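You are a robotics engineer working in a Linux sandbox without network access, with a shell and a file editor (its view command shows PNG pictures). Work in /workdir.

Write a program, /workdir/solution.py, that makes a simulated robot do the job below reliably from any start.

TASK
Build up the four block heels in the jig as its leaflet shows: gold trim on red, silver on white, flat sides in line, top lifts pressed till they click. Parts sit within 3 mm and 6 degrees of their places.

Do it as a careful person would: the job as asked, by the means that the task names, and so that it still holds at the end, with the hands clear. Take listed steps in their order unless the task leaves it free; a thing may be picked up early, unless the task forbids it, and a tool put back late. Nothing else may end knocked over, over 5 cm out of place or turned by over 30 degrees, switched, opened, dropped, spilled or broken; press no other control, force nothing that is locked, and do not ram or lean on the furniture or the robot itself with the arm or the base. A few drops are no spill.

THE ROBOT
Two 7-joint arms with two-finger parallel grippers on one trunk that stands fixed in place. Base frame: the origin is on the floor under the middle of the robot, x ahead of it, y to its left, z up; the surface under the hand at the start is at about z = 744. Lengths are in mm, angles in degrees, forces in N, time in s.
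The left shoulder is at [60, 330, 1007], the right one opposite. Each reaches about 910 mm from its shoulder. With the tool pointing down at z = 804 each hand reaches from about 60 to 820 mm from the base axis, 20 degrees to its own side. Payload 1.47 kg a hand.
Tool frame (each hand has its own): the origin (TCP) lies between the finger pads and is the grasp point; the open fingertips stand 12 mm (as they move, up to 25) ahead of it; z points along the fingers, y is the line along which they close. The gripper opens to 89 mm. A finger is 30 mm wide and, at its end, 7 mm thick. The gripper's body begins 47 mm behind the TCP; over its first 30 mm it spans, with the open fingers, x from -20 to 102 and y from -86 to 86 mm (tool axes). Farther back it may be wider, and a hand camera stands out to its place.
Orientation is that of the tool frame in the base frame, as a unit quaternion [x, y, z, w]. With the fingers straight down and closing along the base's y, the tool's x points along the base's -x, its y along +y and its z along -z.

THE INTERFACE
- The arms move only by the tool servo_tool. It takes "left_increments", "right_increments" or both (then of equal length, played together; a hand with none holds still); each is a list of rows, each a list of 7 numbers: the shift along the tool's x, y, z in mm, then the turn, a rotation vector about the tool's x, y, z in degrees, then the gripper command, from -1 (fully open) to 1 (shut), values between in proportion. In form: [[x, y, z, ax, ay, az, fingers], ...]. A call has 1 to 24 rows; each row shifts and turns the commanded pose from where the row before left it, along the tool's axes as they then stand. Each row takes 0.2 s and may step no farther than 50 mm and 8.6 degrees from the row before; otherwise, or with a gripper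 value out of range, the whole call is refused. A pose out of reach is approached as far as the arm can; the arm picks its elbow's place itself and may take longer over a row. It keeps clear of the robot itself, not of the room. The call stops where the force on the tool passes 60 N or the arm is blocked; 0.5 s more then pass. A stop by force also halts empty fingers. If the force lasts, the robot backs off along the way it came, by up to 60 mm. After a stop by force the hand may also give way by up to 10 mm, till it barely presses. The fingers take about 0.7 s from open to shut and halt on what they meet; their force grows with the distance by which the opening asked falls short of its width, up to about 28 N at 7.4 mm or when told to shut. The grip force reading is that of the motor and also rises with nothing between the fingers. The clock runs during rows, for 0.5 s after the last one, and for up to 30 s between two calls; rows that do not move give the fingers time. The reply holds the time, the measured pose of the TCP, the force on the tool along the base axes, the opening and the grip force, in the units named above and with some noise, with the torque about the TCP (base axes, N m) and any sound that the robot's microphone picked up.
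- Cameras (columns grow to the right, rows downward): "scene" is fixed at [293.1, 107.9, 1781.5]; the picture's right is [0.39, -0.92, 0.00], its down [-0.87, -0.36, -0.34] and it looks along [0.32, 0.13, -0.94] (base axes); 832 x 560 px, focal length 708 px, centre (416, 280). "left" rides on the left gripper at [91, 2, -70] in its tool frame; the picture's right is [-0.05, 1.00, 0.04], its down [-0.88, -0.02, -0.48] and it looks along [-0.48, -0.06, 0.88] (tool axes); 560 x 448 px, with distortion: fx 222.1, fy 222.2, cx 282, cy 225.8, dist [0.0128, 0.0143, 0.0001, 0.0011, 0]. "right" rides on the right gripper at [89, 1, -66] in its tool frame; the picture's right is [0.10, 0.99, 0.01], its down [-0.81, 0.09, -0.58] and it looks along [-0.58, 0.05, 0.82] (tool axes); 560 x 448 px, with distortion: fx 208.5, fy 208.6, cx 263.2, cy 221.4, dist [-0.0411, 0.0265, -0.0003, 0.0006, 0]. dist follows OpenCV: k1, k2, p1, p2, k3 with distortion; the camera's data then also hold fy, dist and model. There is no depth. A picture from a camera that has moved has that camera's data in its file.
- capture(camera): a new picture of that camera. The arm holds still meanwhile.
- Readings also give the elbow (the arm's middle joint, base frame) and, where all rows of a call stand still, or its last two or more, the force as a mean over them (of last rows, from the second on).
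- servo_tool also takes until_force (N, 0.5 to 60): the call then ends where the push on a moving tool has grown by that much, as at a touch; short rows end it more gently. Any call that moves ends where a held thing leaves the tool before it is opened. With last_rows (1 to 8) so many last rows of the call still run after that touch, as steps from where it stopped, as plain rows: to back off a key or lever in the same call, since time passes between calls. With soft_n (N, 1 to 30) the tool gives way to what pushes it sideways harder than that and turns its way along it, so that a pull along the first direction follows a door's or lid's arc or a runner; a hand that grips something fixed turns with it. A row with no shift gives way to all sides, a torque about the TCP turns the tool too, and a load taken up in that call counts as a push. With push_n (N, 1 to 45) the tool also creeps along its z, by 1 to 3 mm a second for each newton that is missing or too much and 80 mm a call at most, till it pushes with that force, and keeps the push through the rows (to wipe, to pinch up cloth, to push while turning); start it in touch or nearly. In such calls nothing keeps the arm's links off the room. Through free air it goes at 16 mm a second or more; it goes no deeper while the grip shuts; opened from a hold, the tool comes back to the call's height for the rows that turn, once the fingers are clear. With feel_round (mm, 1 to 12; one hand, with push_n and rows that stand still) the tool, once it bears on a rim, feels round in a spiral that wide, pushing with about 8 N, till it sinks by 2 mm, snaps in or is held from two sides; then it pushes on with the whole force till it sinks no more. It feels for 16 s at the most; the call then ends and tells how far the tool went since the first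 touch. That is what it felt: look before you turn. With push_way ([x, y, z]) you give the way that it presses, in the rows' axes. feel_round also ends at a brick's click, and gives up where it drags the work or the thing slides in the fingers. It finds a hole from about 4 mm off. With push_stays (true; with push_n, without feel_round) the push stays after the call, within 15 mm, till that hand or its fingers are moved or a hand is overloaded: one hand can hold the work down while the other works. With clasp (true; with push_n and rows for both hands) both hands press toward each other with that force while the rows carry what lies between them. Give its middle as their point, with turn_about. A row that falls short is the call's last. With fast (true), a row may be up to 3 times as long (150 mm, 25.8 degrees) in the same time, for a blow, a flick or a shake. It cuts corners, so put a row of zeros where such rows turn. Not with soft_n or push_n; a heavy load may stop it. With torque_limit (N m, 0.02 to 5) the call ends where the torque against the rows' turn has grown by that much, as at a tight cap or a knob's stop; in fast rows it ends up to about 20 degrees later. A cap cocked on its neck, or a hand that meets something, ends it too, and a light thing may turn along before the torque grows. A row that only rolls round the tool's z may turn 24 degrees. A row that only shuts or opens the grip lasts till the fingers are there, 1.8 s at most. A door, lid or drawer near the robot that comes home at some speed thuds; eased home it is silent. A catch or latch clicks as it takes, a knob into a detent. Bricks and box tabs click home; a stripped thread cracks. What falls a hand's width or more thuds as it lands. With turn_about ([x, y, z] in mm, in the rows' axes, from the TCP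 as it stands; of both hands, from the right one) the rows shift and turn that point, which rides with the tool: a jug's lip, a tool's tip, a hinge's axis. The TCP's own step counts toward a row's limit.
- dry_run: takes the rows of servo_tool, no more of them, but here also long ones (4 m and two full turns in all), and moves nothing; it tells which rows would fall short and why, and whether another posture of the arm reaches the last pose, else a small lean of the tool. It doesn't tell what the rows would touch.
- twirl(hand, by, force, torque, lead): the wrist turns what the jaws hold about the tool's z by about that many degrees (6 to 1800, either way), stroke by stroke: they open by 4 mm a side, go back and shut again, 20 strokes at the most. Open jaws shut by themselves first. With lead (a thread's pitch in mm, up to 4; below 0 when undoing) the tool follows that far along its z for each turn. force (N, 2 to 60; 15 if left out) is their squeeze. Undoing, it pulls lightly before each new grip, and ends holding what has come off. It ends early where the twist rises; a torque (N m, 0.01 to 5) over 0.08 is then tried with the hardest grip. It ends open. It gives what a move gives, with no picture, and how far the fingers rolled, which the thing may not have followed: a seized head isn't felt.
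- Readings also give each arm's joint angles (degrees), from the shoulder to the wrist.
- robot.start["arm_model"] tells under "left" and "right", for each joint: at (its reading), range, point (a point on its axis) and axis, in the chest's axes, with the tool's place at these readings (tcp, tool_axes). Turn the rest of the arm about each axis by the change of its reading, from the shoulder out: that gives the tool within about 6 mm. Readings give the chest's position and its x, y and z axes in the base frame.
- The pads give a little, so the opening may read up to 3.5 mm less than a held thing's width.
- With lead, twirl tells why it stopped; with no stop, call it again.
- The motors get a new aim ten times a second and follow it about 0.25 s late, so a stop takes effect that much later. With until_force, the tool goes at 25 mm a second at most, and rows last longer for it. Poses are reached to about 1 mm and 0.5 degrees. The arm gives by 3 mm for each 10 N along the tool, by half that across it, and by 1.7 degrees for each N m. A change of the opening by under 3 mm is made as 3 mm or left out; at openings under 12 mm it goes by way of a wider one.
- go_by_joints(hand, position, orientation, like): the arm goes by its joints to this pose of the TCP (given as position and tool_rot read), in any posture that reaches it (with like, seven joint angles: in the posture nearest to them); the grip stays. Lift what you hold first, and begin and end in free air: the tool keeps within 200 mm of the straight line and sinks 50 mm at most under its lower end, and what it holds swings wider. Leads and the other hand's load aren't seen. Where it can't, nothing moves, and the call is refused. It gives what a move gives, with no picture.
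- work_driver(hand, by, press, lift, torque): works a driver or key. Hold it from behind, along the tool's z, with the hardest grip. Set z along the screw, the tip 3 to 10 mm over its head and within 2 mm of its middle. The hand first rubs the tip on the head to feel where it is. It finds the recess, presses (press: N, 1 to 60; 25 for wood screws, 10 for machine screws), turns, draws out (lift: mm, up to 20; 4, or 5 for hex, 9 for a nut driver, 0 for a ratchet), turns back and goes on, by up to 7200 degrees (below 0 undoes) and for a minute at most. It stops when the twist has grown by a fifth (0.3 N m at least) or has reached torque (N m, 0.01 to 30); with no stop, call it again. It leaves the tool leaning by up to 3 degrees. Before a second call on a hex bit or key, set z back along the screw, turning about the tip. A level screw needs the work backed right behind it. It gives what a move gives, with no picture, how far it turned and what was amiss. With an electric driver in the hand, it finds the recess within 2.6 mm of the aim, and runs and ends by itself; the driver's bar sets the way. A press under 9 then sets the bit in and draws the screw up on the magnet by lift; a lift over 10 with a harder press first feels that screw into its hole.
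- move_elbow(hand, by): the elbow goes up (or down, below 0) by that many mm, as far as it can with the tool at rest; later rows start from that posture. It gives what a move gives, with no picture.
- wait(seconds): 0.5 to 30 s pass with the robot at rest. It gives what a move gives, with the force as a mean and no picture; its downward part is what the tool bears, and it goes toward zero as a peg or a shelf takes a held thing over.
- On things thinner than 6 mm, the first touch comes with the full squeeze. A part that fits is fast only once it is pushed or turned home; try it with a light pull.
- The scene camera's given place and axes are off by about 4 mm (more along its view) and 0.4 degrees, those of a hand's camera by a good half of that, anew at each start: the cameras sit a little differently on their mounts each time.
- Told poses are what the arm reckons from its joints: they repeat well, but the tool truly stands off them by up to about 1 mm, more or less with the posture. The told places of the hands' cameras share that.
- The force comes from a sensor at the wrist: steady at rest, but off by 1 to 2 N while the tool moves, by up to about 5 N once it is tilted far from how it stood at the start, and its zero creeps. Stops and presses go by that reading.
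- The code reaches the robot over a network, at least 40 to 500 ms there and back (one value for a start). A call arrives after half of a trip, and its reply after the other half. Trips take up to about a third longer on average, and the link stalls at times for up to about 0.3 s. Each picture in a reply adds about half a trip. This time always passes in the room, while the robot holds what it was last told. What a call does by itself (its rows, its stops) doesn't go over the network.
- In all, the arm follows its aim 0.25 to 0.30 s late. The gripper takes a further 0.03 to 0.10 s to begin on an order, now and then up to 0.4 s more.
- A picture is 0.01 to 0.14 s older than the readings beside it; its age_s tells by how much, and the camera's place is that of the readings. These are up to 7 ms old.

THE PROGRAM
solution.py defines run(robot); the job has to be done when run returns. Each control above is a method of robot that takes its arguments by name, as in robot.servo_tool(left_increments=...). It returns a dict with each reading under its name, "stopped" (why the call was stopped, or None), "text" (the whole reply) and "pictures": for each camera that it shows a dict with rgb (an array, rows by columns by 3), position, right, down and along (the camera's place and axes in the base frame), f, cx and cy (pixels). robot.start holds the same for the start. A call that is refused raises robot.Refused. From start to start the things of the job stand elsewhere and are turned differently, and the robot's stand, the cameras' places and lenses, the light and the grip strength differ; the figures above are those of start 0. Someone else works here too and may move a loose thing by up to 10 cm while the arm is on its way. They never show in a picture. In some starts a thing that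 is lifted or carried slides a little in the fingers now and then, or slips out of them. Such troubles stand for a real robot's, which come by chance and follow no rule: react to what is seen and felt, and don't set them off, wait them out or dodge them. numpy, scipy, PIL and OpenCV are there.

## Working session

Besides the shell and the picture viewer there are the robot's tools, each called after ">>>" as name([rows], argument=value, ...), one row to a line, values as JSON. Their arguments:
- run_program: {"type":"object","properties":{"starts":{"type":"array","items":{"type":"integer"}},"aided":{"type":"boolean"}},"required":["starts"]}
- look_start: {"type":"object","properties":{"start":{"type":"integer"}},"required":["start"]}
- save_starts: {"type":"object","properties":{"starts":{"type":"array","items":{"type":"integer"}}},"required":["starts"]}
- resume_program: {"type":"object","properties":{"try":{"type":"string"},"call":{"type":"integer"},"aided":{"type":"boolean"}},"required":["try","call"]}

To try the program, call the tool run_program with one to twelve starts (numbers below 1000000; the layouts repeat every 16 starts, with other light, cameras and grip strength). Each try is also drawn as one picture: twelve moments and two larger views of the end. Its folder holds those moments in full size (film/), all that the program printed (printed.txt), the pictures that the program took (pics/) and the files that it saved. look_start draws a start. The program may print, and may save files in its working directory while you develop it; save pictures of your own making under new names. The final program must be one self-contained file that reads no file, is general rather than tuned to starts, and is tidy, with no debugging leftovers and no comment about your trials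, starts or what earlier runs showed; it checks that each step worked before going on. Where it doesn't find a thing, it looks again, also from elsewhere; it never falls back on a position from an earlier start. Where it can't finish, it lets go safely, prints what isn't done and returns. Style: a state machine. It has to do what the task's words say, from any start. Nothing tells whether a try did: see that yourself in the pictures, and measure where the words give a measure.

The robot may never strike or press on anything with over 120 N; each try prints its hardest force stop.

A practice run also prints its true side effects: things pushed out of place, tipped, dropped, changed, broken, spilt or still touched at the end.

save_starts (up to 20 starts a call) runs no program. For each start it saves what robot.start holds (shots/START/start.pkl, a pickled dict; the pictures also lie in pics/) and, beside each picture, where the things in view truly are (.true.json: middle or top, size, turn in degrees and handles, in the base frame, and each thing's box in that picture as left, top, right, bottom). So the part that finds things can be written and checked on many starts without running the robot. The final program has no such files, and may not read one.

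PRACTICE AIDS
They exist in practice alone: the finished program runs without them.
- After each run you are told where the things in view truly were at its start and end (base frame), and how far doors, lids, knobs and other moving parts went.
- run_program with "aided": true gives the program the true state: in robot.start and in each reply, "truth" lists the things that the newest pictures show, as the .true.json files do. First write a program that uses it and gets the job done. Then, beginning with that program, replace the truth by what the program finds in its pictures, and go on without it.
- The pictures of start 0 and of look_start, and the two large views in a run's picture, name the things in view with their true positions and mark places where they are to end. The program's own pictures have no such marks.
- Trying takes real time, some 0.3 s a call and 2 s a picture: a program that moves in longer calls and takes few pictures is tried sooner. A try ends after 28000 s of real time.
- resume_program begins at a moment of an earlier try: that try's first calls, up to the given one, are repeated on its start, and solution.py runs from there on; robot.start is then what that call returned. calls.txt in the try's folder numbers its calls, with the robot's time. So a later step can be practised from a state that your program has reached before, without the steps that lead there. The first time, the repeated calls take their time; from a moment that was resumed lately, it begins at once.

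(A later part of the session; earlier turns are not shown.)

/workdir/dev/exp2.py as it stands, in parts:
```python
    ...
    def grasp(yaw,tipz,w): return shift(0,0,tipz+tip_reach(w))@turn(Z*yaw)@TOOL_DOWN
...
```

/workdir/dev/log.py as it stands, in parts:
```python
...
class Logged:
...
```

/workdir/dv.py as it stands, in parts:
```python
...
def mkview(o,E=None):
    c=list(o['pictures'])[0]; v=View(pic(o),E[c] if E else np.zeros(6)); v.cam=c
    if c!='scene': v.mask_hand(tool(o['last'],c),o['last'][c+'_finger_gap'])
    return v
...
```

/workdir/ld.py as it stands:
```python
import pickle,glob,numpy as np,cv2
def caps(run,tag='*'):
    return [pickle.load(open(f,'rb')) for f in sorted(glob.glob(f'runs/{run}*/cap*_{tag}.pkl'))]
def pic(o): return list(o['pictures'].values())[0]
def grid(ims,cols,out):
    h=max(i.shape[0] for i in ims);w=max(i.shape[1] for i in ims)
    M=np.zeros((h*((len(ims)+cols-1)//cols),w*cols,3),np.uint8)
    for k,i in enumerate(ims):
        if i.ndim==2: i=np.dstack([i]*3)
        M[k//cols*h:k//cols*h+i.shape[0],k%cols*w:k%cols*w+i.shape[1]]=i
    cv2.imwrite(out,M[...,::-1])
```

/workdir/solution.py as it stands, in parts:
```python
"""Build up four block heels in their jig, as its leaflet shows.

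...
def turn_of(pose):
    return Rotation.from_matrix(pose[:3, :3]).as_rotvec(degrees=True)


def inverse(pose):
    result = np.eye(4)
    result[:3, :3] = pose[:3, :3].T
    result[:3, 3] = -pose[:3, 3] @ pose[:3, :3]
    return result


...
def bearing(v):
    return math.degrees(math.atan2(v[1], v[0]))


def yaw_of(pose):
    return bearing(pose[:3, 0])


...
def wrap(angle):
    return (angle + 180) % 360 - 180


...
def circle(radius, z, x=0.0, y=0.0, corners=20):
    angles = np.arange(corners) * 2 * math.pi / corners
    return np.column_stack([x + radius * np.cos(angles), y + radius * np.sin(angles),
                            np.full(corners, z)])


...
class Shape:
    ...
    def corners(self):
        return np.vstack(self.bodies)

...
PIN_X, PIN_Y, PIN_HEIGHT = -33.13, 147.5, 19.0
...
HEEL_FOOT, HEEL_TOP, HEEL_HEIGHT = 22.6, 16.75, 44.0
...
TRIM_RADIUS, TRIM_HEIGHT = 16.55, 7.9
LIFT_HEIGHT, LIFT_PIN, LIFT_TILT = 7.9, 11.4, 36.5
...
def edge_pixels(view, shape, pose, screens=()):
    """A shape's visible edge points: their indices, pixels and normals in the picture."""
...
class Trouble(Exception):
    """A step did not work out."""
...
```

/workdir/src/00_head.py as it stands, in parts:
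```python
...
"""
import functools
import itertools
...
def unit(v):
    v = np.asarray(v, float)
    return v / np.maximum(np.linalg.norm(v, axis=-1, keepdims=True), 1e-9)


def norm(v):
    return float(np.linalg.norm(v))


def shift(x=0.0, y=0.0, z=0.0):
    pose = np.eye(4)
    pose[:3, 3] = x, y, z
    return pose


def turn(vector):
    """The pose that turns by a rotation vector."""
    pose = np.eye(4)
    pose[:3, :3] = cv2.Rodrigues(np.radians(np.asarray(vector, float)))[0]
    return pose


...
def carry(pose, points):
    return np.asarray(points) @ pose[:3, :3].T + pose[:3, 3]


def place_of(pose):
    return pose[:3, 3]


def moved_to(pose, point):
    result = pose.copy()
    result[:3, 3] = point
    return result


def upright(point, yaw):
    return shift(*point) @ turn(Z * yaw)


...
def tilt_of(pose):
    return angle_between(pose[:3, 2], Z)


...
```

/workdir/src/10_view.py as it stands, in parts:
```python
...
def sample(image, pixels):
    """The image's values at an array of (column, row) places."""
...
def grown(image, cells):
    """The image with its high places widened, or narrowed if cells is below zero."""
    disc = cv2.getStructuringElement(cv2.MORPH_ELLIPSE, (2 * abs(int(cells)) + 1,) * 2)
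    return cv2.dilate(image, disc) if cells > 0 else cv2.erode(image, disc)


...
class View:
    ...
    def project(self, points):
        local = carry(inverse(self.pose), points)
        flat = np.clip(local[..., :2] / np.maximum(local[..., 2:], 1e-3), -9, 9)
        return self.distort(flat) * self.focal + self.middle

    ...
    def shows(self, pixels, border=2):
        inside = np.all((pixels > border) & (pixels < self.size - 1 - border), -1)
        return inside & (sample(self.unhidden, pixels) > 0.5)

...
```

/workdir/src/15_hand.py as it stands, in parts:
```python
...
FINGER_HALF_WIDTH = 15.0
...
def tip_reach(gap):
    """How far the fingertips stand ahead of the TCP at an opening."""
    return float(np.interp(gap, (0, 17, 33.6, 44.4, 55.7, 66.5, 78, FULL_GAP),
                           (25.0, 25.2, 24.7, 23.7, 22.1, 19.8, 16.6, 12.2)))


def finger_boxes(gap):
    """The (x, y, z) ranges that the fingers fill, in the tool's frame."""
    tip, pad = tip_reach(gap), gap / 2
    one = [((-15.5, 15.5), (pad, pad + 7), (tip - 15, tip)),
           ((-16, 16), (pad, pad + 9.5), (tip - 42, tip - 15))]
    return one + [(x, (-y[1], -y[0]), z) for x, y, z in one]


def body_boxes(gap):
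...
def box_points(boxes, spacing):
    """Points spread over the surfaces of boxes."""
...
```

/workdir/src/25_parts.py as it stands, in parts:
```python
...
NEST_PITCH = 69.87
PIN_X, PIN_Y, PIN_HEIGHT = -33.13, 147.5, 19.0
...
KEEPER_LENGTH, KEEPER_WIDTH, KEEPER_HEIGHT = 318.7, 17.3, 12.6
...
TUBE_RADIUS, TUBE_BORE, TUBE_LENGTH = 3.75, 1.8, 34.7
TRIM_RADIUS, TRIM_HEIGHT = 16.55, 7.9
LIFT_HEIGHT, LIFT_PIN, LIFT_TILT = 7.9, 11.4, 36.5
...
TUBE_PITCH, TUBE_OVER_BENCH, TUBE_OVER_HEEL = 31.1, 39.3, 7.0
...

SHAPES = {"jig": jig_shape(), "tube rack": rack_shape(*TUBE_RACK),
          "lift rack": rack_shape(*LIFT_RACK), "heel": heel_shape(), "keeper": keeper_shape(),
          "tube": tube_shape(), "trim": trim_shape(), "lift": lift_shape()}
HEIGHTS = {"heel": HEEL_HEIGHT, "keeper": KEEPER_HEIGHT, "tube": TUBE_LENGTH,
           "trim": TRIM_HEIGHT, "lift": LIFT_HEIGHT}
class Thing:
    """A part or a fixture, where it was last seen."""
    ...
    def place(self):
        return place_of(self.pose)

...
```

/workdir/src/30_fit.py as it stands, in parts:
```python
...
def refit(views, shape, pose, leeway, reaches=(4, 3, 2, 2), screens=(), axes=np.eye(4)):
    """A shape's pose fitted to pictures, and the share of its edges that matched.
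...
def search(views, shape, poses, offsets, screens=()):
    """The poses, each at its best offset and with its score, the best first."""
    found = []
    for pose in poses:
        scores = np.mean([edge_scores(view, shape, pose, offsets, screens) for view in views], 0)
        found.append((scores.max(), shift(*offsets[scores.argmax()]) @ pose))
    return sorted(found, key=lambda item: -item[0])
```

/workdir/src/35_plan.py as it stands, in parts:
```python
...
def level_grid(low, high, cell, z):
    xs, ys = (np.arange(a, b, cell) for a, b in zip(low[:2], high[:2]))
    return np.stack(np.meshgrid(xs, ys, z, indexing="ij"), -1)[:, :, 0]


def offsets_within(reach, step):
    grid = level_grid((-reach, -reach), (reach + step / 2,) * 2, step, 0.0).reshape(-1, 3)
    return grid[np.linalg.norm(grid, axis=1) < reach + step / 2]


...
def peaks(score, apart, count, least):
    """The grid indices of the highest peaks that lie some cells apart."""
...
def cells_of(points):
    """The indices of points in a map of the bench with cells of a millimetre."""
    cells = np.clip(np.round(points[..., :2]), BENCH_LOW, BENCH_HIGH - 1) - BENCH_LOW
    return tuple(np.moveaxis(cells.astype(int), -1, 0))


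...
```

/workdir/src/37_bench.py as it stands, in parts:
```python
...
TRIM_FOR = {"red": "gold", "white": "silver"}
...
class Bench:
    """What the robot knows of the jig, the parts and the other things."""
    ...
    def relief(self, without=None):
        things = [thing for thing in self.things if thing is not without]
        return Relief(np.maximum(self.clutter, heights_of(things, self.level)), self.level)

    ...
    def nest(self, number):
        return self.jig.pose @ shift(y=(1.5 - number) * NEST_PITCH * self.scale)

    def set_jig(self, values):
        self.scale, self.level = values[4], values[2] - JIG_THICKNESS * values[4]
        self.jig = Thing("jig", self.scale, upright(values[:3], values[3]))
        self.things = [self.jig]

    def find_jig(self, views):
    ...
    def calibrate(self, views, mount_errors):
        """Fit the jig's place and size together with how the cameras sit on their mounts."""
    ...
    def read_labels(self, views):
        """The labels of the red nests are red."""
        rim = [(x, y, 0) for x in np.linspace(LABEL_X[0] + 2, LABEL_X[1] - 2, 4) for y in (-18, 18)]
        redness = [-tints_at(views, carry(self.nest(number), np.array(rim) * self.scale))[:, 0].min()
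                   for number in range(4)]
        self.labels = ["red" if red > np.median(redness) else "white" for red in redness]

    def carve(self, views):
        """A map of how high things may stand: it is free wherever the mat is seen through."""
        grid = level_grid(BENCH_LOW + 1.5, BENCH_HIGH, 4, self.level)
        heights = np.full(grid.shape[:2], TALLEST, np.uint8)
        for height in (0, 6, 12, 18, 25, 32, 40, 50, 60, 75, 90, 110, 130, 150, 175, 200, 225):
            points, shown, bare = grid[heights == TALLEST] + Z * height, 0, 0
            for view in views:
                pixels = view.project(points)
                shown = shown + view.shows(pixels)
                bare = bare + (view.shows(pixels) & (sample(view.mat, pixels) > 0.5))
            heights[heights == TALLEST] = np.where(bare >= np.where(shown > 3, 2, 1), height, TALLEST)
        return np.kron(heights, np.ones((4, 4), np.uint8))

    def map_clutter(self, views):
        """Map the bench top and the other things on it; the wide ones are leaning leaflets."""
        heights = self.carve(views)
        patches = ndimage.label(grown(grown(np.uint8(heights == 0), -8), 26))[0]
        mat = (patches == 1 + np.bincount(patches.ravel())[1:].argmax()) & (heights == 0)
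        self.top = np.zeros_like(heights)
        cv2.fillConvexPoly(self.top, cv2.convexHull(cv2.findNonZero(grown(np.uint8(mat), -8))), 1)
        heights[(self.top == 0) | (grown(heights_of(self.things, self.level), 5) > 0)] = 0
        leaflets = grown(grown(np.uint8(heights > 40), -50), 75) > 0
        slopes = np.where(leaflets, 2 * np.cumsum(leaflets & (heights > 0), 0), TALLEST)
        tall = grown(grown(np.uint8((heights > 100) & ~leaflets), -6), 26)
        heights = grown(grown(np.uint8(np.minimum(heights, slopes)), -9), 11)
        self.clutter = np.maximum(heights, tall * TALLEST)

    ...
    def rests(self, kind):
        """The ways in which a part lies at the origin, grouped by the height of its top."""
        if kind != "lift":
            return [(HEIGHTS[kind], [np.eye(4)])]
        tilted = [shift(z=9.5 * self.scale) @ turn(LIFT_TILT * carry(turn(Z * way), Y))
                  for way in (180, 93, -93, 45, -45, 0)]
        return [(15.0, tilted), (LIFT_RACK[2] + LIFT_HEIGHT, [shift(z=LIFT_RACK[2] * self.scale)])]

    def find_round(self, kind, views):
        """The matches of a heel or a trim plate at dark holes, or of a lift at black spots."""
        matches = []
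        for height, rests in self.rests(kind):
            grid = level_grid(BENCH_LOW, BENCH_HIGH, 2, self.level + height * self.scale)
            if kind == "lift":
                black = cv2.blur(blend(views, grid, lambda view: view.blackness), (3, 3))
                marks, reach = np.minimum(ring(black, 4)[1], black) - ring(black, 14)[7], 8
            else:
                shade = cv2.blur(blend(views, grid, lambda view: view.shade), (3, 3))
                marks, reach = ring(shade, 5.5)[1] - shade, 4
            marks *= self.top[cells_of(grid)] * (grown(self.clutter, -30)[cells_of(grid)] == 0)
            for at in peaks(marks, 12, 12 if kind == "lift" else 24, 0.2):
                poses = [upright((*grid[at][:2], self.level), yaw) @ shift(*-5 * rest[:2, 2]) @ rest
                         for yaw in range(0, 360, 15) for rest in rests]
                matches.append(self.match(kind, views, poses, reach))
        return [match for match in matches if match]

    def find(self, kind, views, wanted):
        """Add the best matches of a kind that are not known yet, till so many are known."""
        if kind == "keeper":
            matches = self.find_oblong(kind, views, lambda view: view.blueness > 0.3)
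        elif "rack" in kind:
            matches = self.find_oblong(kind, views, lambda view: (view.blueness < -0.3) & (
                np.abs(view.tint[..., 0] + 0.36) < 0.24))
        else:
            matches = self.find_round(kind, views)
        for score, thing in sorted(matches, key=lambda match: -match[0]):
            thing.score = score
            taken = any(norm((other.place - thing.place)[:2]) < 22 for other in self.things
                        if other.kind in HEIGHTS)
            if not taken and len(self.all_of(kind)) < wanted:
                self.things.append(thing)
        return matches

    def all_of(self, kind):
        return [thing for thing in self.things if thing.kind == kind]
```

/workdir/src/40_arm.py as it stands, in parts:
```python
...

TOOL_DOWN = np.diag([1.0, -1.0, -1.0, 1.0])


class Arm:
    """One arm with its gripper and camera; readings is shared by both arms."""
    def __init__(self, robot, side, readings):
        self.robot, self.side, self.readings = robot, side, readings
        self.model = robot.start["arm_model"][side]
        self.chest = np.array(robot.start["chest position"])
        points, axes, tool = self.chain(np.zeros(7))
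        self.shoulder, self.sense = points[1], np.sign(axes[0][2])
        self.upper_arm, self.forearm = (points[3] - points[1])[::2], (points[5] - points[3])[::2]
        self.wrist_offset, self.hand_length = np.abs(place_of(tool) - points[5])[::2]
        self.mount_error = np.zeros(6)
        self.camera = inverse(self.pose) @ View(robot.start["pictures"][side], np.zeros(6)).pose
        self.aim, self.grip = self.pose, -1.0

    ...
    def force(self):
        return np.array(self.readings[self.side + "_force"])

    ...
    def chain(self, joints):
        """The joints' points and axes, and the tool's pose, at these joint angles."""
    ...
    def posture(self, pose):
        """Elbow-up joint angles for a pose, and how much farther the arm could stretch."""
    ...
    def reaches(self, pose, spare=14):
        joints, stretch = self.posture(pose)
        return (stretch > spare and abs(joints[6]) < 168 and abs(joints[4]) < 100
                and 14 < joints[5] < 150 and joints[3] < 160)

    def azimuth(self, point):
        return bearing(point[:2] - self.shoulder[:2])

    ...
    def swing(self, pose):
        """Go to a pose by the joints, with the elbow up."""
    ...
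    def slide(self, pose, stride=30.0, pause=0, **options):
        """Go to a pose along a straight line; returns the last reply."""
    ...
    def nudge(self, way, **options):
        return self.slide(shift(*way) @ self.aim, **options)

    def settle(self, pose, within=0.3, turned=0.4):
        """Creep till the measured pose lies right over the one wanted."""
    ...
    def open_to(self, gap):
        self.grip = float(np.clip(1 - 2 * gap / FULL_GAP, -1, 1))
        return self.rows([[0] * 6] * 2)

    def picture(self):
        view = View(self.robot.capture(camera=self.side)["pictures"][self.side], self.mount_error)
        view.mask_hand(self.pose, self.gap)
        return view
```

View /workdir/v/a.png

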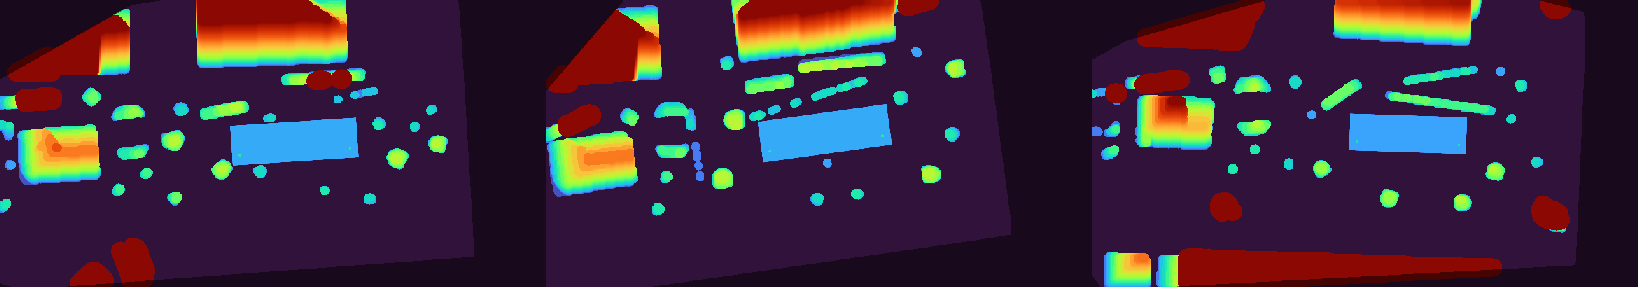

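```bash
cd /workdir && python3 - <<'EOF'
s=open('src/37_bench.py').read()
i=s.index("    def carve(self"); j=s.index("        heights[(self.top == 0)")
s=s[:i]+'''    def carve(self, views):
        """A map of how high things may stand: it is free wherever the mat is seen through."""
        grid = level_grid(BENCH_LOW + 1.5, BENCH_HIGH, 4, self.level)
        heights = np.full(grid.shape[:2], TALLEST, np.uint8)
        for height in (0, 1, 6, 12, 18, 25, 32, 40, 50, 60, 75, 90, 110, 130, 150, 175, 200):
            points, shown, bare = grid[heights == TALLEST] + Z * height, 0, 0
            for view in views:
                pixels = view.project(points)
                shown = shown + view.shows(pixels)
                bare = bare + (view.shows(pixels) & (sample(view.mat, pixels) > 0.5))
            free = (bare > 1) | ((bare > 0) & (shown < 4) & (height > 0))
            heights[heights == TALLEST] = np.where(free, height, TALLEST)
        return np.kron(heights, np.ones((4, 4), np.uint8))

    def map_clutter(self, views):
        """Map the bench top and the other things on it; the wide ones are leaning leaflets."""
        heights = self.carve(views)
        mat = cv2.findNonZero(grown(np.uint8(heights == 0), -10))
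        self.top = cv2.fillConvexPoly(np.zeros_like(heights), cv2.convexHull(mat), 1)
'''+s[j:]
s=s.replace('''            for at in peaks(marks, 12, 12 if kind == "lift" else 24, 0.2):
''','''            for at in peaks(marks * self.vacant(grid), 12, 24, 0.2):
''')
s=s.replace('''            thing.score = score
            taken = any(norm((other.place - thing.place)[:2]) < 22 for other in self.things
                        if other.kind in HEIGHTS)
            if not taken and len(self.all_of(kind)) < wanted:
                self.things.append(thing)
        return matches
''','''            if self.vacant(thing.place) and len(self.all_of(kind)) < wanted:
                self.things.append(thing)
        return matches

    def vacant(self, points):
        """Whether no part is known to lie at the points."""
        places = [thing.place[:2] for thing in self.things if thing.kind in ("heel", "trim", "lift")]
        return np.all([np.linalg.norm(points[..., :2] - place, axis=-1) > 24 for place in places], 0)
''')
open('src/37_bench.py','w').write(s)

s=open('src/15_hand.py').read()
s+='''

@functools.lru_cache(None)
def hand_points(gap, camera):
    """Points all over the hand, with its camera and the camera's stalk."""
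    x, y, z = camera
    outrigger = [((x - 22, x + 24), (y - 22, y + 22), (z - 34, z + 14)),
                 ((30, x + 20), (-16, 16), (-165, z - 20)), ((-46, 46), (-46, 46), (-240, -165))]
    return np.vstack([box_points(finger_boxes(gap), 6), box_points(body_boxes(gap)[:4], 15),
                      box_points(body_boxes(gap)[4:] + outrigger, 25)])
'''
open('src/15_hand.py','w').write(s)

s=open('src/40_arm.py').read()
s=s.replace('''    def azimuth(self, point):''','''    def bulk(self, pose, gap):
        """Points all over the hand, the wrist and the forearm with the tool at a pose."""
        points, axes, _ = self.chain(self.posture(pose)[0])
        back = axes[4] * np.sign(axes[4] @ (points[3] - points[5]))
        hand = hand_points(round(gap), tuple(place_of(self.camera)))
        return np.vstack([carry(pose, hand)]
                         + [points[5] + length * back + JOINT_POINTS for length in (0, 110, 220)])

    def azimuth(self, point):''')
s=s.replace("TOOL_DOWN = np.diag([1.0, -1.0, -1.0, 1.0])\n","TOOL_DOWN = np.diag([1.0, -1.0, -1.0, 1.0])\nJOINT_POINTS = 75 * unit(box_points([((-1, 1),) * 3], 0.7))\n")
open('src/40_arm.py','w').write(s)
EOF
cat > src/50_grasp.py <<'EOF'


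# ---------------------------------------------------------- choosing grasps

LEANS = (0, 8, -8, 16, -16, 25, -25, LIFT_TILT, -LIFT_TILT)


@dataclasses.dataclass
class Grasp:
    """The tool's pose in a part's frame, with the part's width and the opening for it."""

    tool: np.ndarray
    width: float
    opening: float
    cost: float
    exact: bool = True


def pinch(point, yaw, lean, width, inset=7.0):
    """The tool's pose with the edge of its fingertips through a point.

    When the tool leans, the point lies inset from the fingertips' lower corner.
    """
    aside = np.sign(lean) * (FINGER_HALF_WIDTH - inset)
    return upright(point, yaw) @ turn(-Y * lean) @ shift(aside, 0, tip_reach(width)) @ TOOL_DOWN


def grasps_of(kind, scale):
    """The ways of holding a part; one that is not exact only serves to put it elsewhere."""
    if kind == "tube":
        width, top = 2 * TUBE_RADIUS * scale, TUBE_LENGTH * scale
        return [Grasp(pinch(Z * (top - 13 + abs(lean) / 9), yaw, lean, width, 13), width, 21,
                      abs(lean) / 20) for yaw in range(0, 360, 20) for lean in LEANS[:6]]
    if kind == "keeper":
        width = KEEPER_WIDTH * scale
        return [Grasp(shift(0, gap * NEST_PITCH * scale, 5 + abs(roll) / 6) @ turn(Y * roll)
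                      @ pinch((0, 0, 0), yaw, 0, width), width, width + spare,
                      1.5 * abs(gap) + abs(roll) / 4 + 4 / spare, roll == 0)
                for yaw, gap, roll, spare in itertools.product(
                    (90, -90), (0, 1, -1), (0, 6, -6, 12, -12, 18, -18), (12, 6))]
    width = 2 * scale * {"heel": 19.0, "trim": TRIM_RADIUS, "lift": 16.2}[kind]
    grasps = []
    for yaw, lean, spare in itertools.product((0, 90, 180, 270), LEANS, (14, 7)):
        height = {"heel": 26 * scale, "trim": 1.8 + abs(lean) / 8.5, "lift": 1.8}[kind]
        if kind != "trim" or height < 5:
            grasps.append(Grasp(pinch(Z * height, yaw, lean, width), width, width + spare,
                                abs(lean) / (10 if kind == "trim" else 25) + 4 / spare))
        if kind == "lift":
            grasps.append(Grasp(pinch(Z * 4.5, yaw, lean, width, 3), width, width + spare,
                                abs(lean) / 25 + 4 / spare + 2))
    return grasps


def strain(arm, tool, gaps, relief, least=1):
    """How awkward a pose of the tool is; infinite where it is out of reach or has no room."""
    if not (arm.reaches(tool) and arm.reaches(shift(z=60) @ tool, 8)):
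        return math.inf
    room = min(relief.room(arm.bulk(tool, gap)) for gap in gaps)
    if room < least:
        return math.inf
    joints, stretch = arm.posture(tool)
    return (4 / max(room, 0.5) + (180 - tilt_of(tool)) / 40 + (joints[6] / 170) ** 2
            + 12 / stretch)


class Planner:
    """Finds the arm, the grasp and the way of getting one part to where it belongs."""

    def __init__(self, bench, arms, part, seat):
        self.bench, self.part, self.seat = bench, part, seat
        self.relief = bench.relief(without=part)
        self.holds = list(itertools.product(arms, grasps_of(part.kind, bench.scale)))

    def lying_cost(self, arm, grasp, pose, least=1):
        return grasp.cost + strain(arm, pose @ grasp.tool, (grasp.opening, grasp.width),
                                   self.relief, least)

    def seating(self, arm, grasp):
        """The cost and the pose of the easiest way round in which the part can be seated."""
        step = {"tube": 30, "keeper": 180}.get(self.part.kind, 360)
        above = shift(z={"keeper": 45, "tube": 15, "lift": 8}.get(self.part.kind, 1))
        seats = [self.seat @ turn(Z * yaw) for yaw in range(0, 360, step)]
        costs = [1.5 * strain(arm, above @ seat @ grasp.tool, [grasp.width + 8], self.relief)
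                 if grasp.exact else math.inf for seat in seats]
        return min(costs), seats[np.argmin(costs)]

    def stopovers(self):
        """Poses in which the part could lie freely on the mat, the handiest first."""
        rest = moved_to(self.part.pose, Z * (self.part.place[2] - self.bench.level))
        if self.part.kind == "lift" and tilt_of(rest) < 15:
            rest = self.bench.rests("lift")[0][1][0]
        spots = level_grid(BENCH_LOW, BENCH_HIGH, 15, self.bench.level).reshape(-1, 3)
        spots = spots[grown(self.bench.top, -60)[cells_of(spots)] > 0]
        detours = sum(np.linalg.norm(spots - end, axis=1)
                      for end in (self.part.place, place_of(self.seat)))
        outline = carry(rest, self.part.shape.edges[::3, 0]) * [1, 1, 0] + 3 * Z
        found = []
        for yaw in range(0, 360, 10 if self.part.kind == "keeper" else 30):
            rooms = self.relief.room(spots[:, None] + carry(turn(Z * yaw), outline))
            found += [(detour / 200 + 30 / room, upright(spot, yaw) @ rest)
                      for spot, detour, room in zip(spots, detours, rooms) if room >= 12]
        return sorted(found, key=lambda item: item[0])

    def best(self):
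        """The arm, the grasp and the pose to bring the part to, and whether that is its seat."""
        picks = np.array([self.lying_cost(*hold, self.part.pose) for hold in self.holds])
        if not np.isfinite(picks).any():
            return None
        placings, seats = zip(*(self.seating(*hold) for hold in self.holds))
        first = np.argmin(picks + placings)
        least, plan = picks[first] + placings[first], (*self.holds[first], seats[first], True)
        if least < picks.min() + min(placings) + 6 or self.part.kind == "tube":
            return plan if math.isfinite(least) else None
        seconds = np.argsort([cost + grasp.cost for cost, (_, grasp) in zip(placings, self.holds)])
        for cost, pose in self.stopovers()[:3000]:
            if cost + 6 + picks.min() + min(placings) > least:
                break
            onward = min(self.lying_cost(*self.holds[k], pose, 3) + placings[k] for k in seconds[:6])
            for k in np.argsort(picks)[:3] if math.isfinite(onward) else ():
                total = cost + picks[k] + self.lying_cost(*self.holds[k], pose) + onward
                if total < least:
                    least, plan = total, (*self.holds[k], pose, False)
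        return plan if math.isfinite(least) else None
EOF
sed -i 's/^import functools/import dataclasses\nimport functools/' src/00_head.py
cat > dev/benches.py <<'EOF'
from dv import *
cal=pickle.load(open('dev/cal011.pkl','rb')); out={}
for s in range(8):
    p=cal[s]; E={'left':p[5:11],'right':p[11:]}
    V=[mkview(o,E) for o in caps(f'011_start{s}','sv')]
    B=Bench(); B.set_jig(p); B.read_labels(V); B.map_clutter(V)
    for k,n in (('tube rack',1),('lift rack',1),('keeper',1),('heel',4),('trim',4),('lift',4)): B.find(k,V,n)
    B.map_clutter(V); print(s,len(B.things))
    out[s]=(p,B.labels,B.top,B.clutter,[(t.kind,t.pose,t.colour) for t in B.things[1:]])
pickle.dump(out,open('dev/benches.pkl','wb'))
EOF
time PYTHONPATH=. python3 dev/benches.py
cat > t.py <<'EOF'
from dv import *
D=pickle.load(open('dev/benches.pkl','rb'))
class Rb: pass
for s in range(8):
    p,lab,top,cl,th=D[s]; B=Bench(); B.set_jig(p); B.labels,B.top,B.clutter=lab,top,cl; B.things+=[Thing(k,B.scale,P,c) for k,P,c in th]; sc=B.scale
    B.things+=[Thing('tube',sc,B.all_of('tube rack')[0].pose@shift(0,(k-1.5)*TUBE_PITCH*sc,(TUBE_OVER_BENCH-TUBE_LENGTH)*sc)) for k in range(4)]
    r=Rb(); r.start=pickle.load(open(f'runs/011_start{s}/start.pkl','rb')); arms=[Arm(r,h,r.start) for h in ('left','right')]; done=[]; print(s,end=' '); t0=time.time()
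    for kind,z in (('heel',0),('keeper',0),('tube',16.3),('trim',44),('lift',52)):
        for n in range(1 if kind=='keeper' else 4):
            seat=B.nest(n)@shift(z=z*sc) if kind!='keeper' else B.jig.pose@shift(PIN_X*sc)
            col={'heel':lab[n],'trim':TRIM_FOR[lab[n]]}.get(kind)
            part=max([t for t in B.all_of(kind) if t.colour==col and t not in done],key=lambda t:t.place[1]); done.append(part)
            PL=Planner(B,arms,part,seat); pl=PL.best()
            if not pl: print(kind+':NONE',end=' ')
            else:
                a,g,Q,fin=pl; print(f"{kind[:2]}:{a.side[0]}{180-tilt_of(part.pose@g.tool):.0f}/{180-tilt_of(Q@g.tool):.0f}c{PL.lying_cost(a,g,part.pose):.0f}{'' if fin else ' RELAY'}",end=' ')
            part.pose=seat
    print(round(time.time()-t0),'s')
EOF
time python3 t.py
```

```text
Traceback (most recent call last):
  File "/workdir/dev/benches.py", line 1, in <module>
    from dv import *
  File "/workdir/dv.py", line 2, in <module>
    for _f in sorted(glob.glob('/workdir/src/*.py')): exec(compile(open(_f).read(),_f,'exec'))
                                                      ~~~~^^^^^^^^^^^^^^^^^^^^^^^^^^^^^^^^^^^^
  File "/workdir/src/00_head.py", line 12, in <module>
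    import cv2
ModuleNotFoundError: No module named 'cv2'

real	0m0.044s
user	0m0.033s
sys	0m0.008s
Traceback (most recent call last):
  File "/workdir/t.py", line 2, in <module>
    D=pickle.load(open('dev/benches.pkl','rb'))
                  ~~~~^^^^^^^^^^^^^^^^^^^^^^^^
FileNotFoundError: [Errno 2] No such file or directory: 'dev/benches.pkl'

real	0m0.406s
user	0m0.483s
sys	0m0.051s
```

```bash
cd /workdir; time python3 -m dev.benches; cp t.py dev/plantest.py; time python3 t.py
```

```text
0 16
1 16
2 16
3 16
4 16
5 16
6 16
7 16
0 he:l0/0c1 he:l0/0c0 he:l36/36c3 he:r8/8c1 RELAY ke:l0/0c2 tu:l0/0c1 tu:l0/0c1 tu:l0/0c1 tu:l0/0c0 tr:l0/0c1 tr:l8/8c6 tr:l0/0c1 tr:l0/0c1 li:l6/8c1 li:l38/0c4 li:l37/0c2 li:l39/0c2 11 s
1 he:l0/0c0 he:l0/0c1 he:l0/0c1 he:l0/0c0 ke:l0/0c2 tu:l0/0c1 tu:l0/0c1 tu:l0/0c1 tu:l0/0c0 tr:l0/0c1 tr:l0/0c1 tr:l0/0c1 tr:l16/16c3 lift:NONE li:l36/0c2 li:l12/25c7 li:r39/0c2 10 s
2 he:l0/0c0 he:l0/0c0 he:l0/0c1 he:r16/16c2 ke:l0/0c1 tu:l0/0c1 tu:l0/0c1 tu:l0/0c1 tu:l8/8c1 tr:r0/0c1 RELAY tr:r16/16c3 tr:l16/16c5 tr:l0/0c1 li:r2/2c5 RELAY li:l25/25c5 li:r44/8c3 lift:NONE 13 s
3 he:l0/0c1 he:r0/0c1 he:l0/0c1 he:r0/0c1 ke:l0/0c3 tu:l0/0c1 tu:l0/0c1 tu:l0/0c1 tu:l0/0c0 tr:l0/0c1 tr:l0/0c1 tr:r0/0c0 tr:r0/0c1 li:l2/36c5 li:r46/8c3 li:r35/0c2 li:r19/16c3 12 s
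4 he:l0/0c0 he:l0/0c0 he:r0/0c1 he:r0/0c0 keeper:NONE tu:l0/0c1 tu:l0/0c1 tu:l0/0c1 tu:l0/0c1 tr:l0/0c1 tr:r0/0c0 tr:l0/0c1 tr:r0/0c1 li:l38/0c2 li:l1/1c8 RELAY li:r21/16c2 li:r37/0c2 13 s
5 he:l0/0c1 he:r0/0c1 he:l0/0c1 he:r0/0c0 ke:r0/0c1 tu:l0/0c1 tu:l0/0c1 tu:l0/0c1 tu:l8/8c1 tr:l0/0c1 tr:r0/0c1 tr:l0/0c0 tr:r16/16c3 li:l2/2c3 RELAY li:r38/0c2 li:r37/0c2 li:r21/16c2 12 s
6 he:l0/0c1 he:r0/0c1 he:l0/0c1 he:r0/0c0 ke:l0/0c1 tu:l0/0c1 tu:l0/0c1 tu:l0/0c1 tu:l0/0c1 tr:l0/0c1 tr:r0/0c2 tr:r0/0c1 tr:r0/0c1 li:l39/0c2 li:r39/0c2 li:r2/2c2 RELAY li:r23/16c3 14 s
7 he:l0/0c1 he:r0/0c1 he:l0/0c1 he:r0/0c0 ke:r0/0c1 tu:l8/8c2 tu:l8/8c2 tu:l8/8c2 tu:l8/8c2 tr:l0/0c1 tr:r0/0c1 tr:l0/0c1 tr:r0/0c1 li:l37/0c2 li:r14/14c2 RELAY li:r13/13c2 RELAY li:r22/16c2 13 s
real	2m34.308s
user	2m39.954s
sys	0m0.868s

real	1m38.711s
user	1m55.235s
sys	0m0.768s
```

```bash
cd /workdir && python3 - <<'EOF'
s=open('src/50_grasp.py').read()
s=s.replace('''                                abs(lean) / 25 + 4 / spare + 2))
    return grasps
''','''                                abs(lean) / 25 + 4 / spare + 2))
    if kind == "lift":
        grasps += [Grasp(pinch(Z * 2, yaw, lean, width, FINGER_HALF_WIDTH), width, width + 12, 2,
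                         False) for yaw in (0, 90, 180, 270) for lean in (48, -48, 60, -60, 72, -72)]
    return grasps
''')
open('src/50_grasp.py','w').write(s)
EOF
cat > src/60_move.py <<'EOF'


# ------------------------------------------------- moving about and looking

class Hands:
    """Both arms: one works over the bench while the other waits at its side."""

    def __init__(self, robot, bench):
        readings = dict(robot.start)
        self.arms = [Arm(robot, side, readings) for side in ("left", "right")]
        self.bench = bench

    def way_is_clear(self, arm, stops, relief, load):
        def room(pose):
            points = np.vstack([arm.bulk(pose, arm.gap), carry(pose, load)])
            return relief.room(points - 12 * Z)

        needed = min(18, room(stops[0]) - 4, room(stops[-1]) - 4)
        postures = [arm.joints] + [arm.posture(stop)[0] for stop in stops[1:]]
        return all(room(arm.chain(joints)[2]) >= max(needed, 0)
                   for start, end in zip(postures, postures[1:])
                   for joints in np.linspace(start, end, 3 + int(np.abs(end - start).max() / 2))[1:-1])

    def raised(self, arm, pose, height, load):
        """The pose with all of the hand over a height, drawn in as far as the reach asks."""
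        lowest = np.vstack([arm.bulk(pose, arm.gap), carry(pose, load)])[:, 2].min()
        pose = shift(z=max(0, self.bench.level + height - lowest)) @ pose
        for _ in range(20):
            if arm.posture(pose)[1] < 8:
                pose = shift(*10 * unit((arm.shoulder - place_of(pose))[:2])) @ pose
        return pose

    def travel(self, arm, pose, held=None):
        """Bring a hand to a pose by the lowest clear way."""
        relief = self.bench.relief(without=held)
        load = carry(arm.hold, held.shape.edges[::2, 0]) if held else np.zeros((1, 3))
        for height in (0, 70, 100, 140, 200, TALLEST + 25):
            stops = [arm.pose] + [self.raised(arm, end, height, load) for end in (arm.pose, pose)]
            stops = [stop for stop, then in zip(stops[1:], stops[2:] + [pose])
                     if min(norm(place_of(stop - other)) for other in (then, stops[0])) > 5]
            if self.way_is_clear(arm, [arm.pose, *stops, pose], relief, load):
                break
        for stop in stops + [pose]:
            arm.swing(stop)

    def park(self, arm):
        side = np.sign(arm.shoulder[1])
        pose = upright(arm.shoulder + (90, 350 * side, 75), 75 * side) @ TOOL_DOWN
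        if norm(place_of(arm.pose - pose)) > 30:
            self.travel(arm, pose)

    def go(self, arm, pose, held=None):
        for other in self.arms:
            if other is not arm:
                self.park(other)
        self.travel(arm, pose, held)

    def nearest(self, point):
        """The arm that gets at a point best; the one that is out already has a lead."""
        return min(self.arms, key=lambda arm: norm(point - arm.shoulder)
                   + 0.15 * norm(point - place_of(arm.pose)))

    def look(self, arm, point, distance, spin=0, lean=0, held=None):
        """A picture of a point, from as near the wished side as the arm can get."""
        relief = self.bench.relief(without=held)
        changes = itertools.product((0, 40, 80, 130, 190), range(0, 50, 10), (0, 25, -25, 50, -50))
        for farther, leaner, turned in sorted(changes, key=lambda c: np.abs(c) @ (1, 3, 2)):
            pose = (upright(point, arm.azimuth(point)) @ turn(-Y * min(lean + leaner, 45))
                    @ turn(Z * (spin + turned)) @ shift(z=distance + farther) @ TOOL_DOWN)
            if arm.reaches(pose) and relief.room(arm.bulk(pose, arm.gap) - 25 * Z) >= 26:
                self.go(arm, pose, held)
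                return arm.picture()
        raise Trouble(f"the {arm.side} hand cannot look at {np.round(point)}")

    def survey(self, aside=0):
        """Pictures of the whole bench, from over everything that stands on it."""
        views = []
        for arm, columns in zip(self.arms, ((160, 400, 640), (-320, -80))):
            for k, y in enumerate(columns):
                for x in (450, 740)[::(-1) ** k]:
                    eye = np.array([x, y]) - aside
                    pose = turn(Z * arm.azimuth(eye)) @ turn(-Y * 24) @ TOOL_DOWN
                    point = *(eye - place_of(pose @ arm.camera)[:2]), ROUGH_LEVEL + TALLEST + 40
                    self.go(arm, moved_to(pose, point))
                    views.append(arm.picture())
        return views
EOF
cat > src/70_job.py <<'EOF'


# ------------------------------------------------------------------ the job

@dataclasses.dataclass
class Fit:
    """How a kind of part goes in; the heights are those over its seat."""

    seat: float
    mouth: float
    release: float
    force: float


FITS = {"heel": Fit(0, 8, 0, 4), "keeper": Fit(0, PIN_HEIGHT, 13, 4),
        "tube": Fit(HEEL_HEIGHT + TUBE_OVER_HEEL - TUBE_LENGTH, TUBE_LENGTH - TUBE_OVER_HEEL, 12, 4),
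        "trim": Fit(HEEL_HEIGHT, TUBE_OVER_HEEL, 0, 4),
        "lift": Fit(HEEL_HEIGHT + TRIM_HEIGHT, LIFT_PIN - 1, 0, 5)}


class Step:
    """One part's place in the leaflet's order."""

    def __init__(self, kind, nest):
        self.kind, self.nest = kind, nest
        self.part, self.done, self.troubles = None, False, 0

    def __str__(self):
        return self.kind if self.kind == "keeper" else f"{self.kind} {self.nest + 1}"


class Job:
    """The state machine: each state is a method that returns the next state."""

    def __init__(self, robot):
        self.bench = Bench()
        self.hands = Hands(robot, self.bench)
        self.steps = [Step(kind, nest) for kind in FITS for nest in range(1 if kind == "keeper" else 4)]
        self.step, self.views = self.steps[0], []
        self.part = self.arm = self.grasp = self.goal = self.final = None

    def run(self):
        state = self.survey
        while state:
            try:
                state = state()
            except Trouble as trouble:
                print(f"{self.step}: {trouble}")
                raise

    # What the states share.

    def seat_of(self, step):
        bench = self.bench
        if step.kind == "keeper":
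            return bench.jig.pose @ shift(PIN_X * bench.scale)
        seat = bench.nest(step.nest)
        if step.kind != "heel":
            seat[:2, 3] = self.steps[step.nest].part.place[:2]
        return seat @ shift(z=FITS[step.kind].seat * bench.scale)

    def colour_of(self, step):
        label = self.bench.labels[step.nest]
        return {"heel": label, "trim": TRIM_FOR[label]}.get(step.kind)

    def see_again(self, thing, views, reach=6):
        """Bring a thing's pose up to date; tells whether it is still about where it was."""
        screens = self.bench.screens(thing)
        turns = {"keeper": (0,), "tube": (0,), "jig": (0,)}.get(thing.kind, (0, -8, 8))
        poses = [shift(*thing.place) @ turn(Z * yaw) @ shift(*-thing.place) @ thing.pose
                 for yaw in turns]
        _, pose = search(views[-1:], thing.shape, poses, offsets_within(reach, 0.75), screens)[0]
        rocking = 2 if tilt_of(pose) > 15 else 0.05
        leeway = 1.5, 1.5, 0.05 + rocking / 20, rocking, rocking, 0.01 if thing.kind == "tube" else 5
        pose, share = refit(views, thing.shape, pose, leeway, (3, 2, 2), screens)
        self.note("seen", thing, pose, share, views[-1])
        if share > 0.55:
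            thing.pose = pose
        return share > 0.55

    def see_held(self, view, slid):
        """Bring the held part's pose in the fingers up to date."""
        arm, part = self.arm, self.part
        leeway = 1.5, 1, slid, 0.5, 4, 0.01 if part.kind == "tube" else 4
        axes = turn(Z * bearing(np.cross(view.tool[:3, 1], Z)))
        pose, share = refit([view], part.shape, view.tool @ arm.hold, leeway, axes=axes)
        self.note("held", part, pose, share, view)
        part.pose, arm.hold = pose, inverse(view.tool) @ pose
        return share

    def note(self, *facts):
        pass

    # The states.

    def survey(self):
        self.views = self.hands.survey()
        self.bench.find_jig(self.views)
        self.bench.calibrate(self.views, [arm.mount_error for arm in self.hands.arms])
        self.bench.map_clutter(self.views)
        return self.measure_jig

    def measure_jig(self):
        bench = self.bench
        for arm in reversed(self.hands.arms):
            point = min((place_of(bench.nest(k)) for k in (0.5, 2.5)),
                        key=lambda point: norm(point - arm.shoulder))
            self.views += [self.hands.look(arm, point, 125, spin, lean)
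                           for spin, lean in ((-100, 0), (0, 38), (0, 0), (100, 0))]
        bench.calibrate(self.views, [arm.mount_error for arm in self.hands.arms])
        bench.read_labels(self.views)
        return self.find_parts

    def find_parts(self):
        bench = self.bench
        for kind in ("tube rack", "lift rack", "keeper", "heel", "trim", "lift"):
            bench.find(kind, self.views, 4 if kind in ("heel", "trim", "lift") else 1)
        for rack, k in itertools.product(bench.all_of("tube rack"), range(4)):
            foot = np.array([0, (k - 1.5) * TUBE_PITCH, TUBE_OVER_BENCH - TUBE_LENGTH])
            bench.things.append(Thing("tube", bench.scale, rack.pose @ shift(*foot * bench.scale)))
        bench.map_clutter(self.views)
        return self.choose

    def choose(self):
        waiting = [step for step in self.steps if not step.done]
        if not waiting:
            return self.finish
        self.step = step = waiting[0]
        loose = [thing for thing in self.bench.all_of(step.kind) if thing.colour == self.colour_of(step)
                 and all(thing is not other.part for other in self.steps)]
        self.part = step.part = step.part or max(loose, key=lambda thing: thing.place[1])
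        plan = Planner(self.bench, self.hands.arms, self.part, self.seat_of(step)).best()
        if not plan:
            raise Trouble("no grasp")
        self.arm, self.grasp, self.goal, self.final = plan
        return self.approach

    def approach(self):
        arm, part, grasp = self.arm, self.part, self.grasp
        if part.kind == "keeper":
            self.see_again(part, [self.hands.look(arm, part.place, 160)])
        self.hands.go(arm, shift(z=60) @ part.pose @ grasp.tool)
        arm.open_to(grasp.opening)
        for height in (28, 0):
            if not self.see_again(part, [arm.picture()]):
                raise Trouble("the part is gone")
            if height == 0:
                arm.settle(shift(z=28) @ part.pose @ grasp.tool, 0.6, 0.6)
            if arm.slide(shift(z=height) @ part.pose @ grasp.tool, 5, until_force=6)["stopped"]:
                raise Trouble("the fingers met something")
        return self.grip

    def grip(self):
        arm, part, grasp = self.arm, self.part, self.grasp
        arm.settle(part.pose @ grasp.tool, 0.6, 0.6)
        arm.open_to(0)
        if not -4.5 < arm.gap - grasp.width < 3:
            raise Trouble("the fingers did not get the part")
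        arm.hold = inverse(arm.pose) @ part.pose
        arm.hold[1, 3] = inverse(grasp.tool)[1, 3]
        self.see_held(arm.picture(), 0.03)
        arm.nudge(Z * 60, stride=8)
        return self.carry_over if self.final else self.put_down

    def put_down(self):
        arm, part = self.arm, self.part
        self.hands.go(arm, shift(z=60) @ self.goal @ inverse(arm.hold), part)
        arm.nudge(-Z * 48)
        arm.nudge(-Z * 15, stride=3, until_force=3)
        part.pose = self.goal
        arm.open_to(self.grasp.opening)
        arm.nudge(Z * 60, stride=15)
        self.see_again(part, [arm.picture()])
        return self.choose

    def carry_over(self):
        arm, part, bench = self.arm, self.part, self.bench
        over = FITS[part.kind].mouth + (50 if part.kind in ("heel", "keeper") else 30)
        self.hands.go(arm, shift(z=over) @ self.goal @ inverse(arm.hold), part)
        if part.kind in ("heel", "keeper", "tube"):
            arm.nudge(-Z * 20)
        view = arm.picture()
        self.see_held(view, 0.1)
        base = bench.jig if part.kind in ("heel", "keeper") else self.steps[self.step.nest].part
        self.see_again(base, [view], 3)
        seat = self.seat_of(self.step)
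        self.goal = seat @ turn(Z * 30 * round((yaw_of(self.goal) - yaw_of(seat)) / 30))
        return self.insert

    def insert(self):
        arm, part, fit, scale = self.arm, self.part, FITS[self.part.kind], self.bench.scale
        tool = self.goal @ inverse(arm.hold)
        above = shift(z=fit.mouth * scale + 3) @ tool
        arm.slide(above, 6)
        arm.settle(above, turned=0.15 if part.kind == "keeper" else 0.5)
        self.note("above")
        arm.slide(shift(z=fit.release * scale or -3) @ tool, 2, until_force=fit.force)
        left = arm.pose[2, 3] - tool[2, 3]
        self.note("left", left)
        if left > scale * (fit.mouth + fit.release) / 2:
            raise Trouble("it did not go in")
        return self.release

    def release(self):
        arm, part = self.arm, self.part
        arm.open_to(self.grasp.width + 8)
        arm.nudge(Z * (50 if part.kind in ("heel", "keeper") else 35), stride=10)
        part.pose = self.goal
        self.see_again(part, [arm.picture()], 3)
        self.step.done = part.kind != "lift"
        return self.choose if self.step.done else self.press

    def press(self):
        arm, part = self.arm, self.part
        top = carry(part.pose, Z * LIFT_HEIGHT * self.bench.scale)
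        arm = self.arm = self.hands.nearest(top)
        tool = pinch(top, arm.azimuth(top), 0, 0)
        self.hands.go(arm, shift(z=25) @ tool)
        arm.open_to(0)
        arm.slide(shift(z=-5) @ tool, 3, until_force=3)
        outward = unit((top - arm.shoulder) * [1, 1, 0])
        gone = []
        for _ in range(16):
            gone.append(-2.5 * Z + 0.12 * arm.force * [1, 1, 0] - 0.8 * outward)
            reply = arm.nudge(gone[-1], pause=1)
            if "snap" in reply["text"] or arm.force[2] > 50:
                break
        arm.nudge(-np.sum(gone, 0), stride=4)
        arm.nudge(Z * 35)
        self.step.done = True
        return self.choose

    def finish(self):
        for arm in self.hands.arms:
            self.hands.park(arm)


def run(robot):
    Job(robot).run()
EOF
sed -i 's/        self.aim, self.grip = self.pose, -1.0/        self.aim, self.grip, self.hold = self.pose, -1.0, None/' src/40_arm.py
cat > dev/devjob.py <<'EOF'


import traceback
NAMES={'heel':'block heel','keeper':'keeper','tube':'tube','trim':'trim','lift':'lift'}
class DevJob(Job):
    def __init__(s, robot):
        super().__init__(robot); s.robot=robot; s.k=0
        for name in [n for n in vars(Job) if not n.startswith('_')]:
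            f=getattr(s,name)
            if name!='run' and callable(f) and f.__code__.co_argcount==1 and name!='note' and not f.__doc__: setattr(s,name,s.wrapped(name,f))
    def wrapped(s,name,f):
        def g():
            s.robot.tag=f'{s.step}'.replace(' ','')+'-'+name; t=time.process_time()
            if name=='choose': s.dump()
            s.robot.note('STATE',s.step,name,'call',s.robot.n)
            try: r=f()
            except Trouble as e: s.robot.note('TROUBLE',s.step,name,e); raise
            if name=='measure_jig': s.robot.note('jig',s.bench.jig.place,round(yaw_of(s.bench.jig.pose),2),'level',round(s.bench.level,2),'scale',round(s.bench.scale,3),*[a.mount_error for a in s.hands.arms],s.bench.labels)
            if name=='find_parts': s.robot.note('found',len(s.bench.things))
            if name=='choose' and s.grasp and s.part: s.robot.note('PLAN',s.step,s.arm.side,s.part.place,'lean',round(180-tilt_of(s.part.pose@s.grasp.tool)),round(180-tilt_of(s.goal@s.grasp.tool)),'yaw',round(yaw_of(s.grasp.tool)),'final' if s.final else f'RELAY {place_of(s.goal)}')
            return r
        g.__name__=name
        return g
    def dump(s):
        b=s.bench
        d=dict(jig=[*b.jig.place,yaw_of(b.jig.pose),b.scale],labels=b.labels,top=cv2.imencode('.png',b.top)[1],clutter=cv2.imencode('.png',b.clutter)[1],things=[(t.kind,t.pose,t.colour) for t in b.things[1:]],E=[a.mount_error for a in s.hands.arms],steps=[(b.things.index(t.part) if t.part in b.things else None,t.done) for t in s.steps])
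        pickle.dump(d,open(f'state{s.robot.n:04d}.pkl','wb'))
    def err(s,thing,pose):
        c=[t for t in (s.robot.truth or []) if NAMES.get(thing.kind,'#') in t['name']]
        if not c: return ''
        k=thing.shape.corners; mid=carry(pose,(k.min(0)+k.max(0))/2); t=min(c,key=lambda t:norm(mid-t['centre']))
        return f"true-est {np.round(t['centre']-mid,1)} yaw {wrap(t['yaw']+90-yaw_of(pose)) if thing.kind!='tube' else 0:.1f} tilt {t['tilt']}/{tilt_of(pose):.1f}"
    def note(s,what,*a):
        if what in('seen','held'):
            thing,pose,share,view=a; old=view.tool@s.arm.hold if what=='held' else thing.pose
            d=place_of(pose)-place_of(old); r=turn_of(pose@inverse(old))
            if what=='held': d=d@view.tool[:3,:3]; r=r@view.tool[:3,:3]
            s.robot.note(what,thing.kind,f'share {share:.2f} moved',d,'turned',r.round(1),s.err(thing,pose))
            im=cv2.resize(view.rgb,None,fx=2,fy=2,interpolation=cv2.INTER_CUBIC).clip(0,255).astype(np.uint8)
            for p in edge_pixels(view,thing.shape,pose,s.bench.screens(thing) if what=='seen' else ())[1]: cv2.circle(im,(int(round(2*p[0]+.5)),int(round(2*p[1]+.5))),1,(0,255,255),-1)
            if thing.kind not in('jig','keeper'): im=cv2.getRectSubPix(im,(280,280),tuple(map(float,2*view.project(carry(pose,thing.shape.corners.mean(0))))))
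            cv2.imwrite(f'ov{s.robot.n:04d}_{s.robot.tag}_{what}_{thing.kind}.jpg',im[...,::-1])
        elif what=='above': s.robot.note('miss',place_of(s.arm.pose)-place_of(s.arm.aim))
        else: s.robot.note(what,*a)
def run(robot):
    robot=Logged(robot)
    try: DevJob(robot).run()
    except Exception: print(traceback.format_exc()[-900:])
EOF
cat > build.sh <<'EOF'
#!/bin/sh
# dev build; "./build.sh final" gives the clean program
cd /workdir
if [ "$1" = final ]; then cat src/*.py > solution.py; else cat src/*.py dev/log.py dev/devjob.py $1 > solution.py; fi
python3 -c "import solution"
EOF
chmod +x build.sh; ./build.sh
```

```text
(no output)
```

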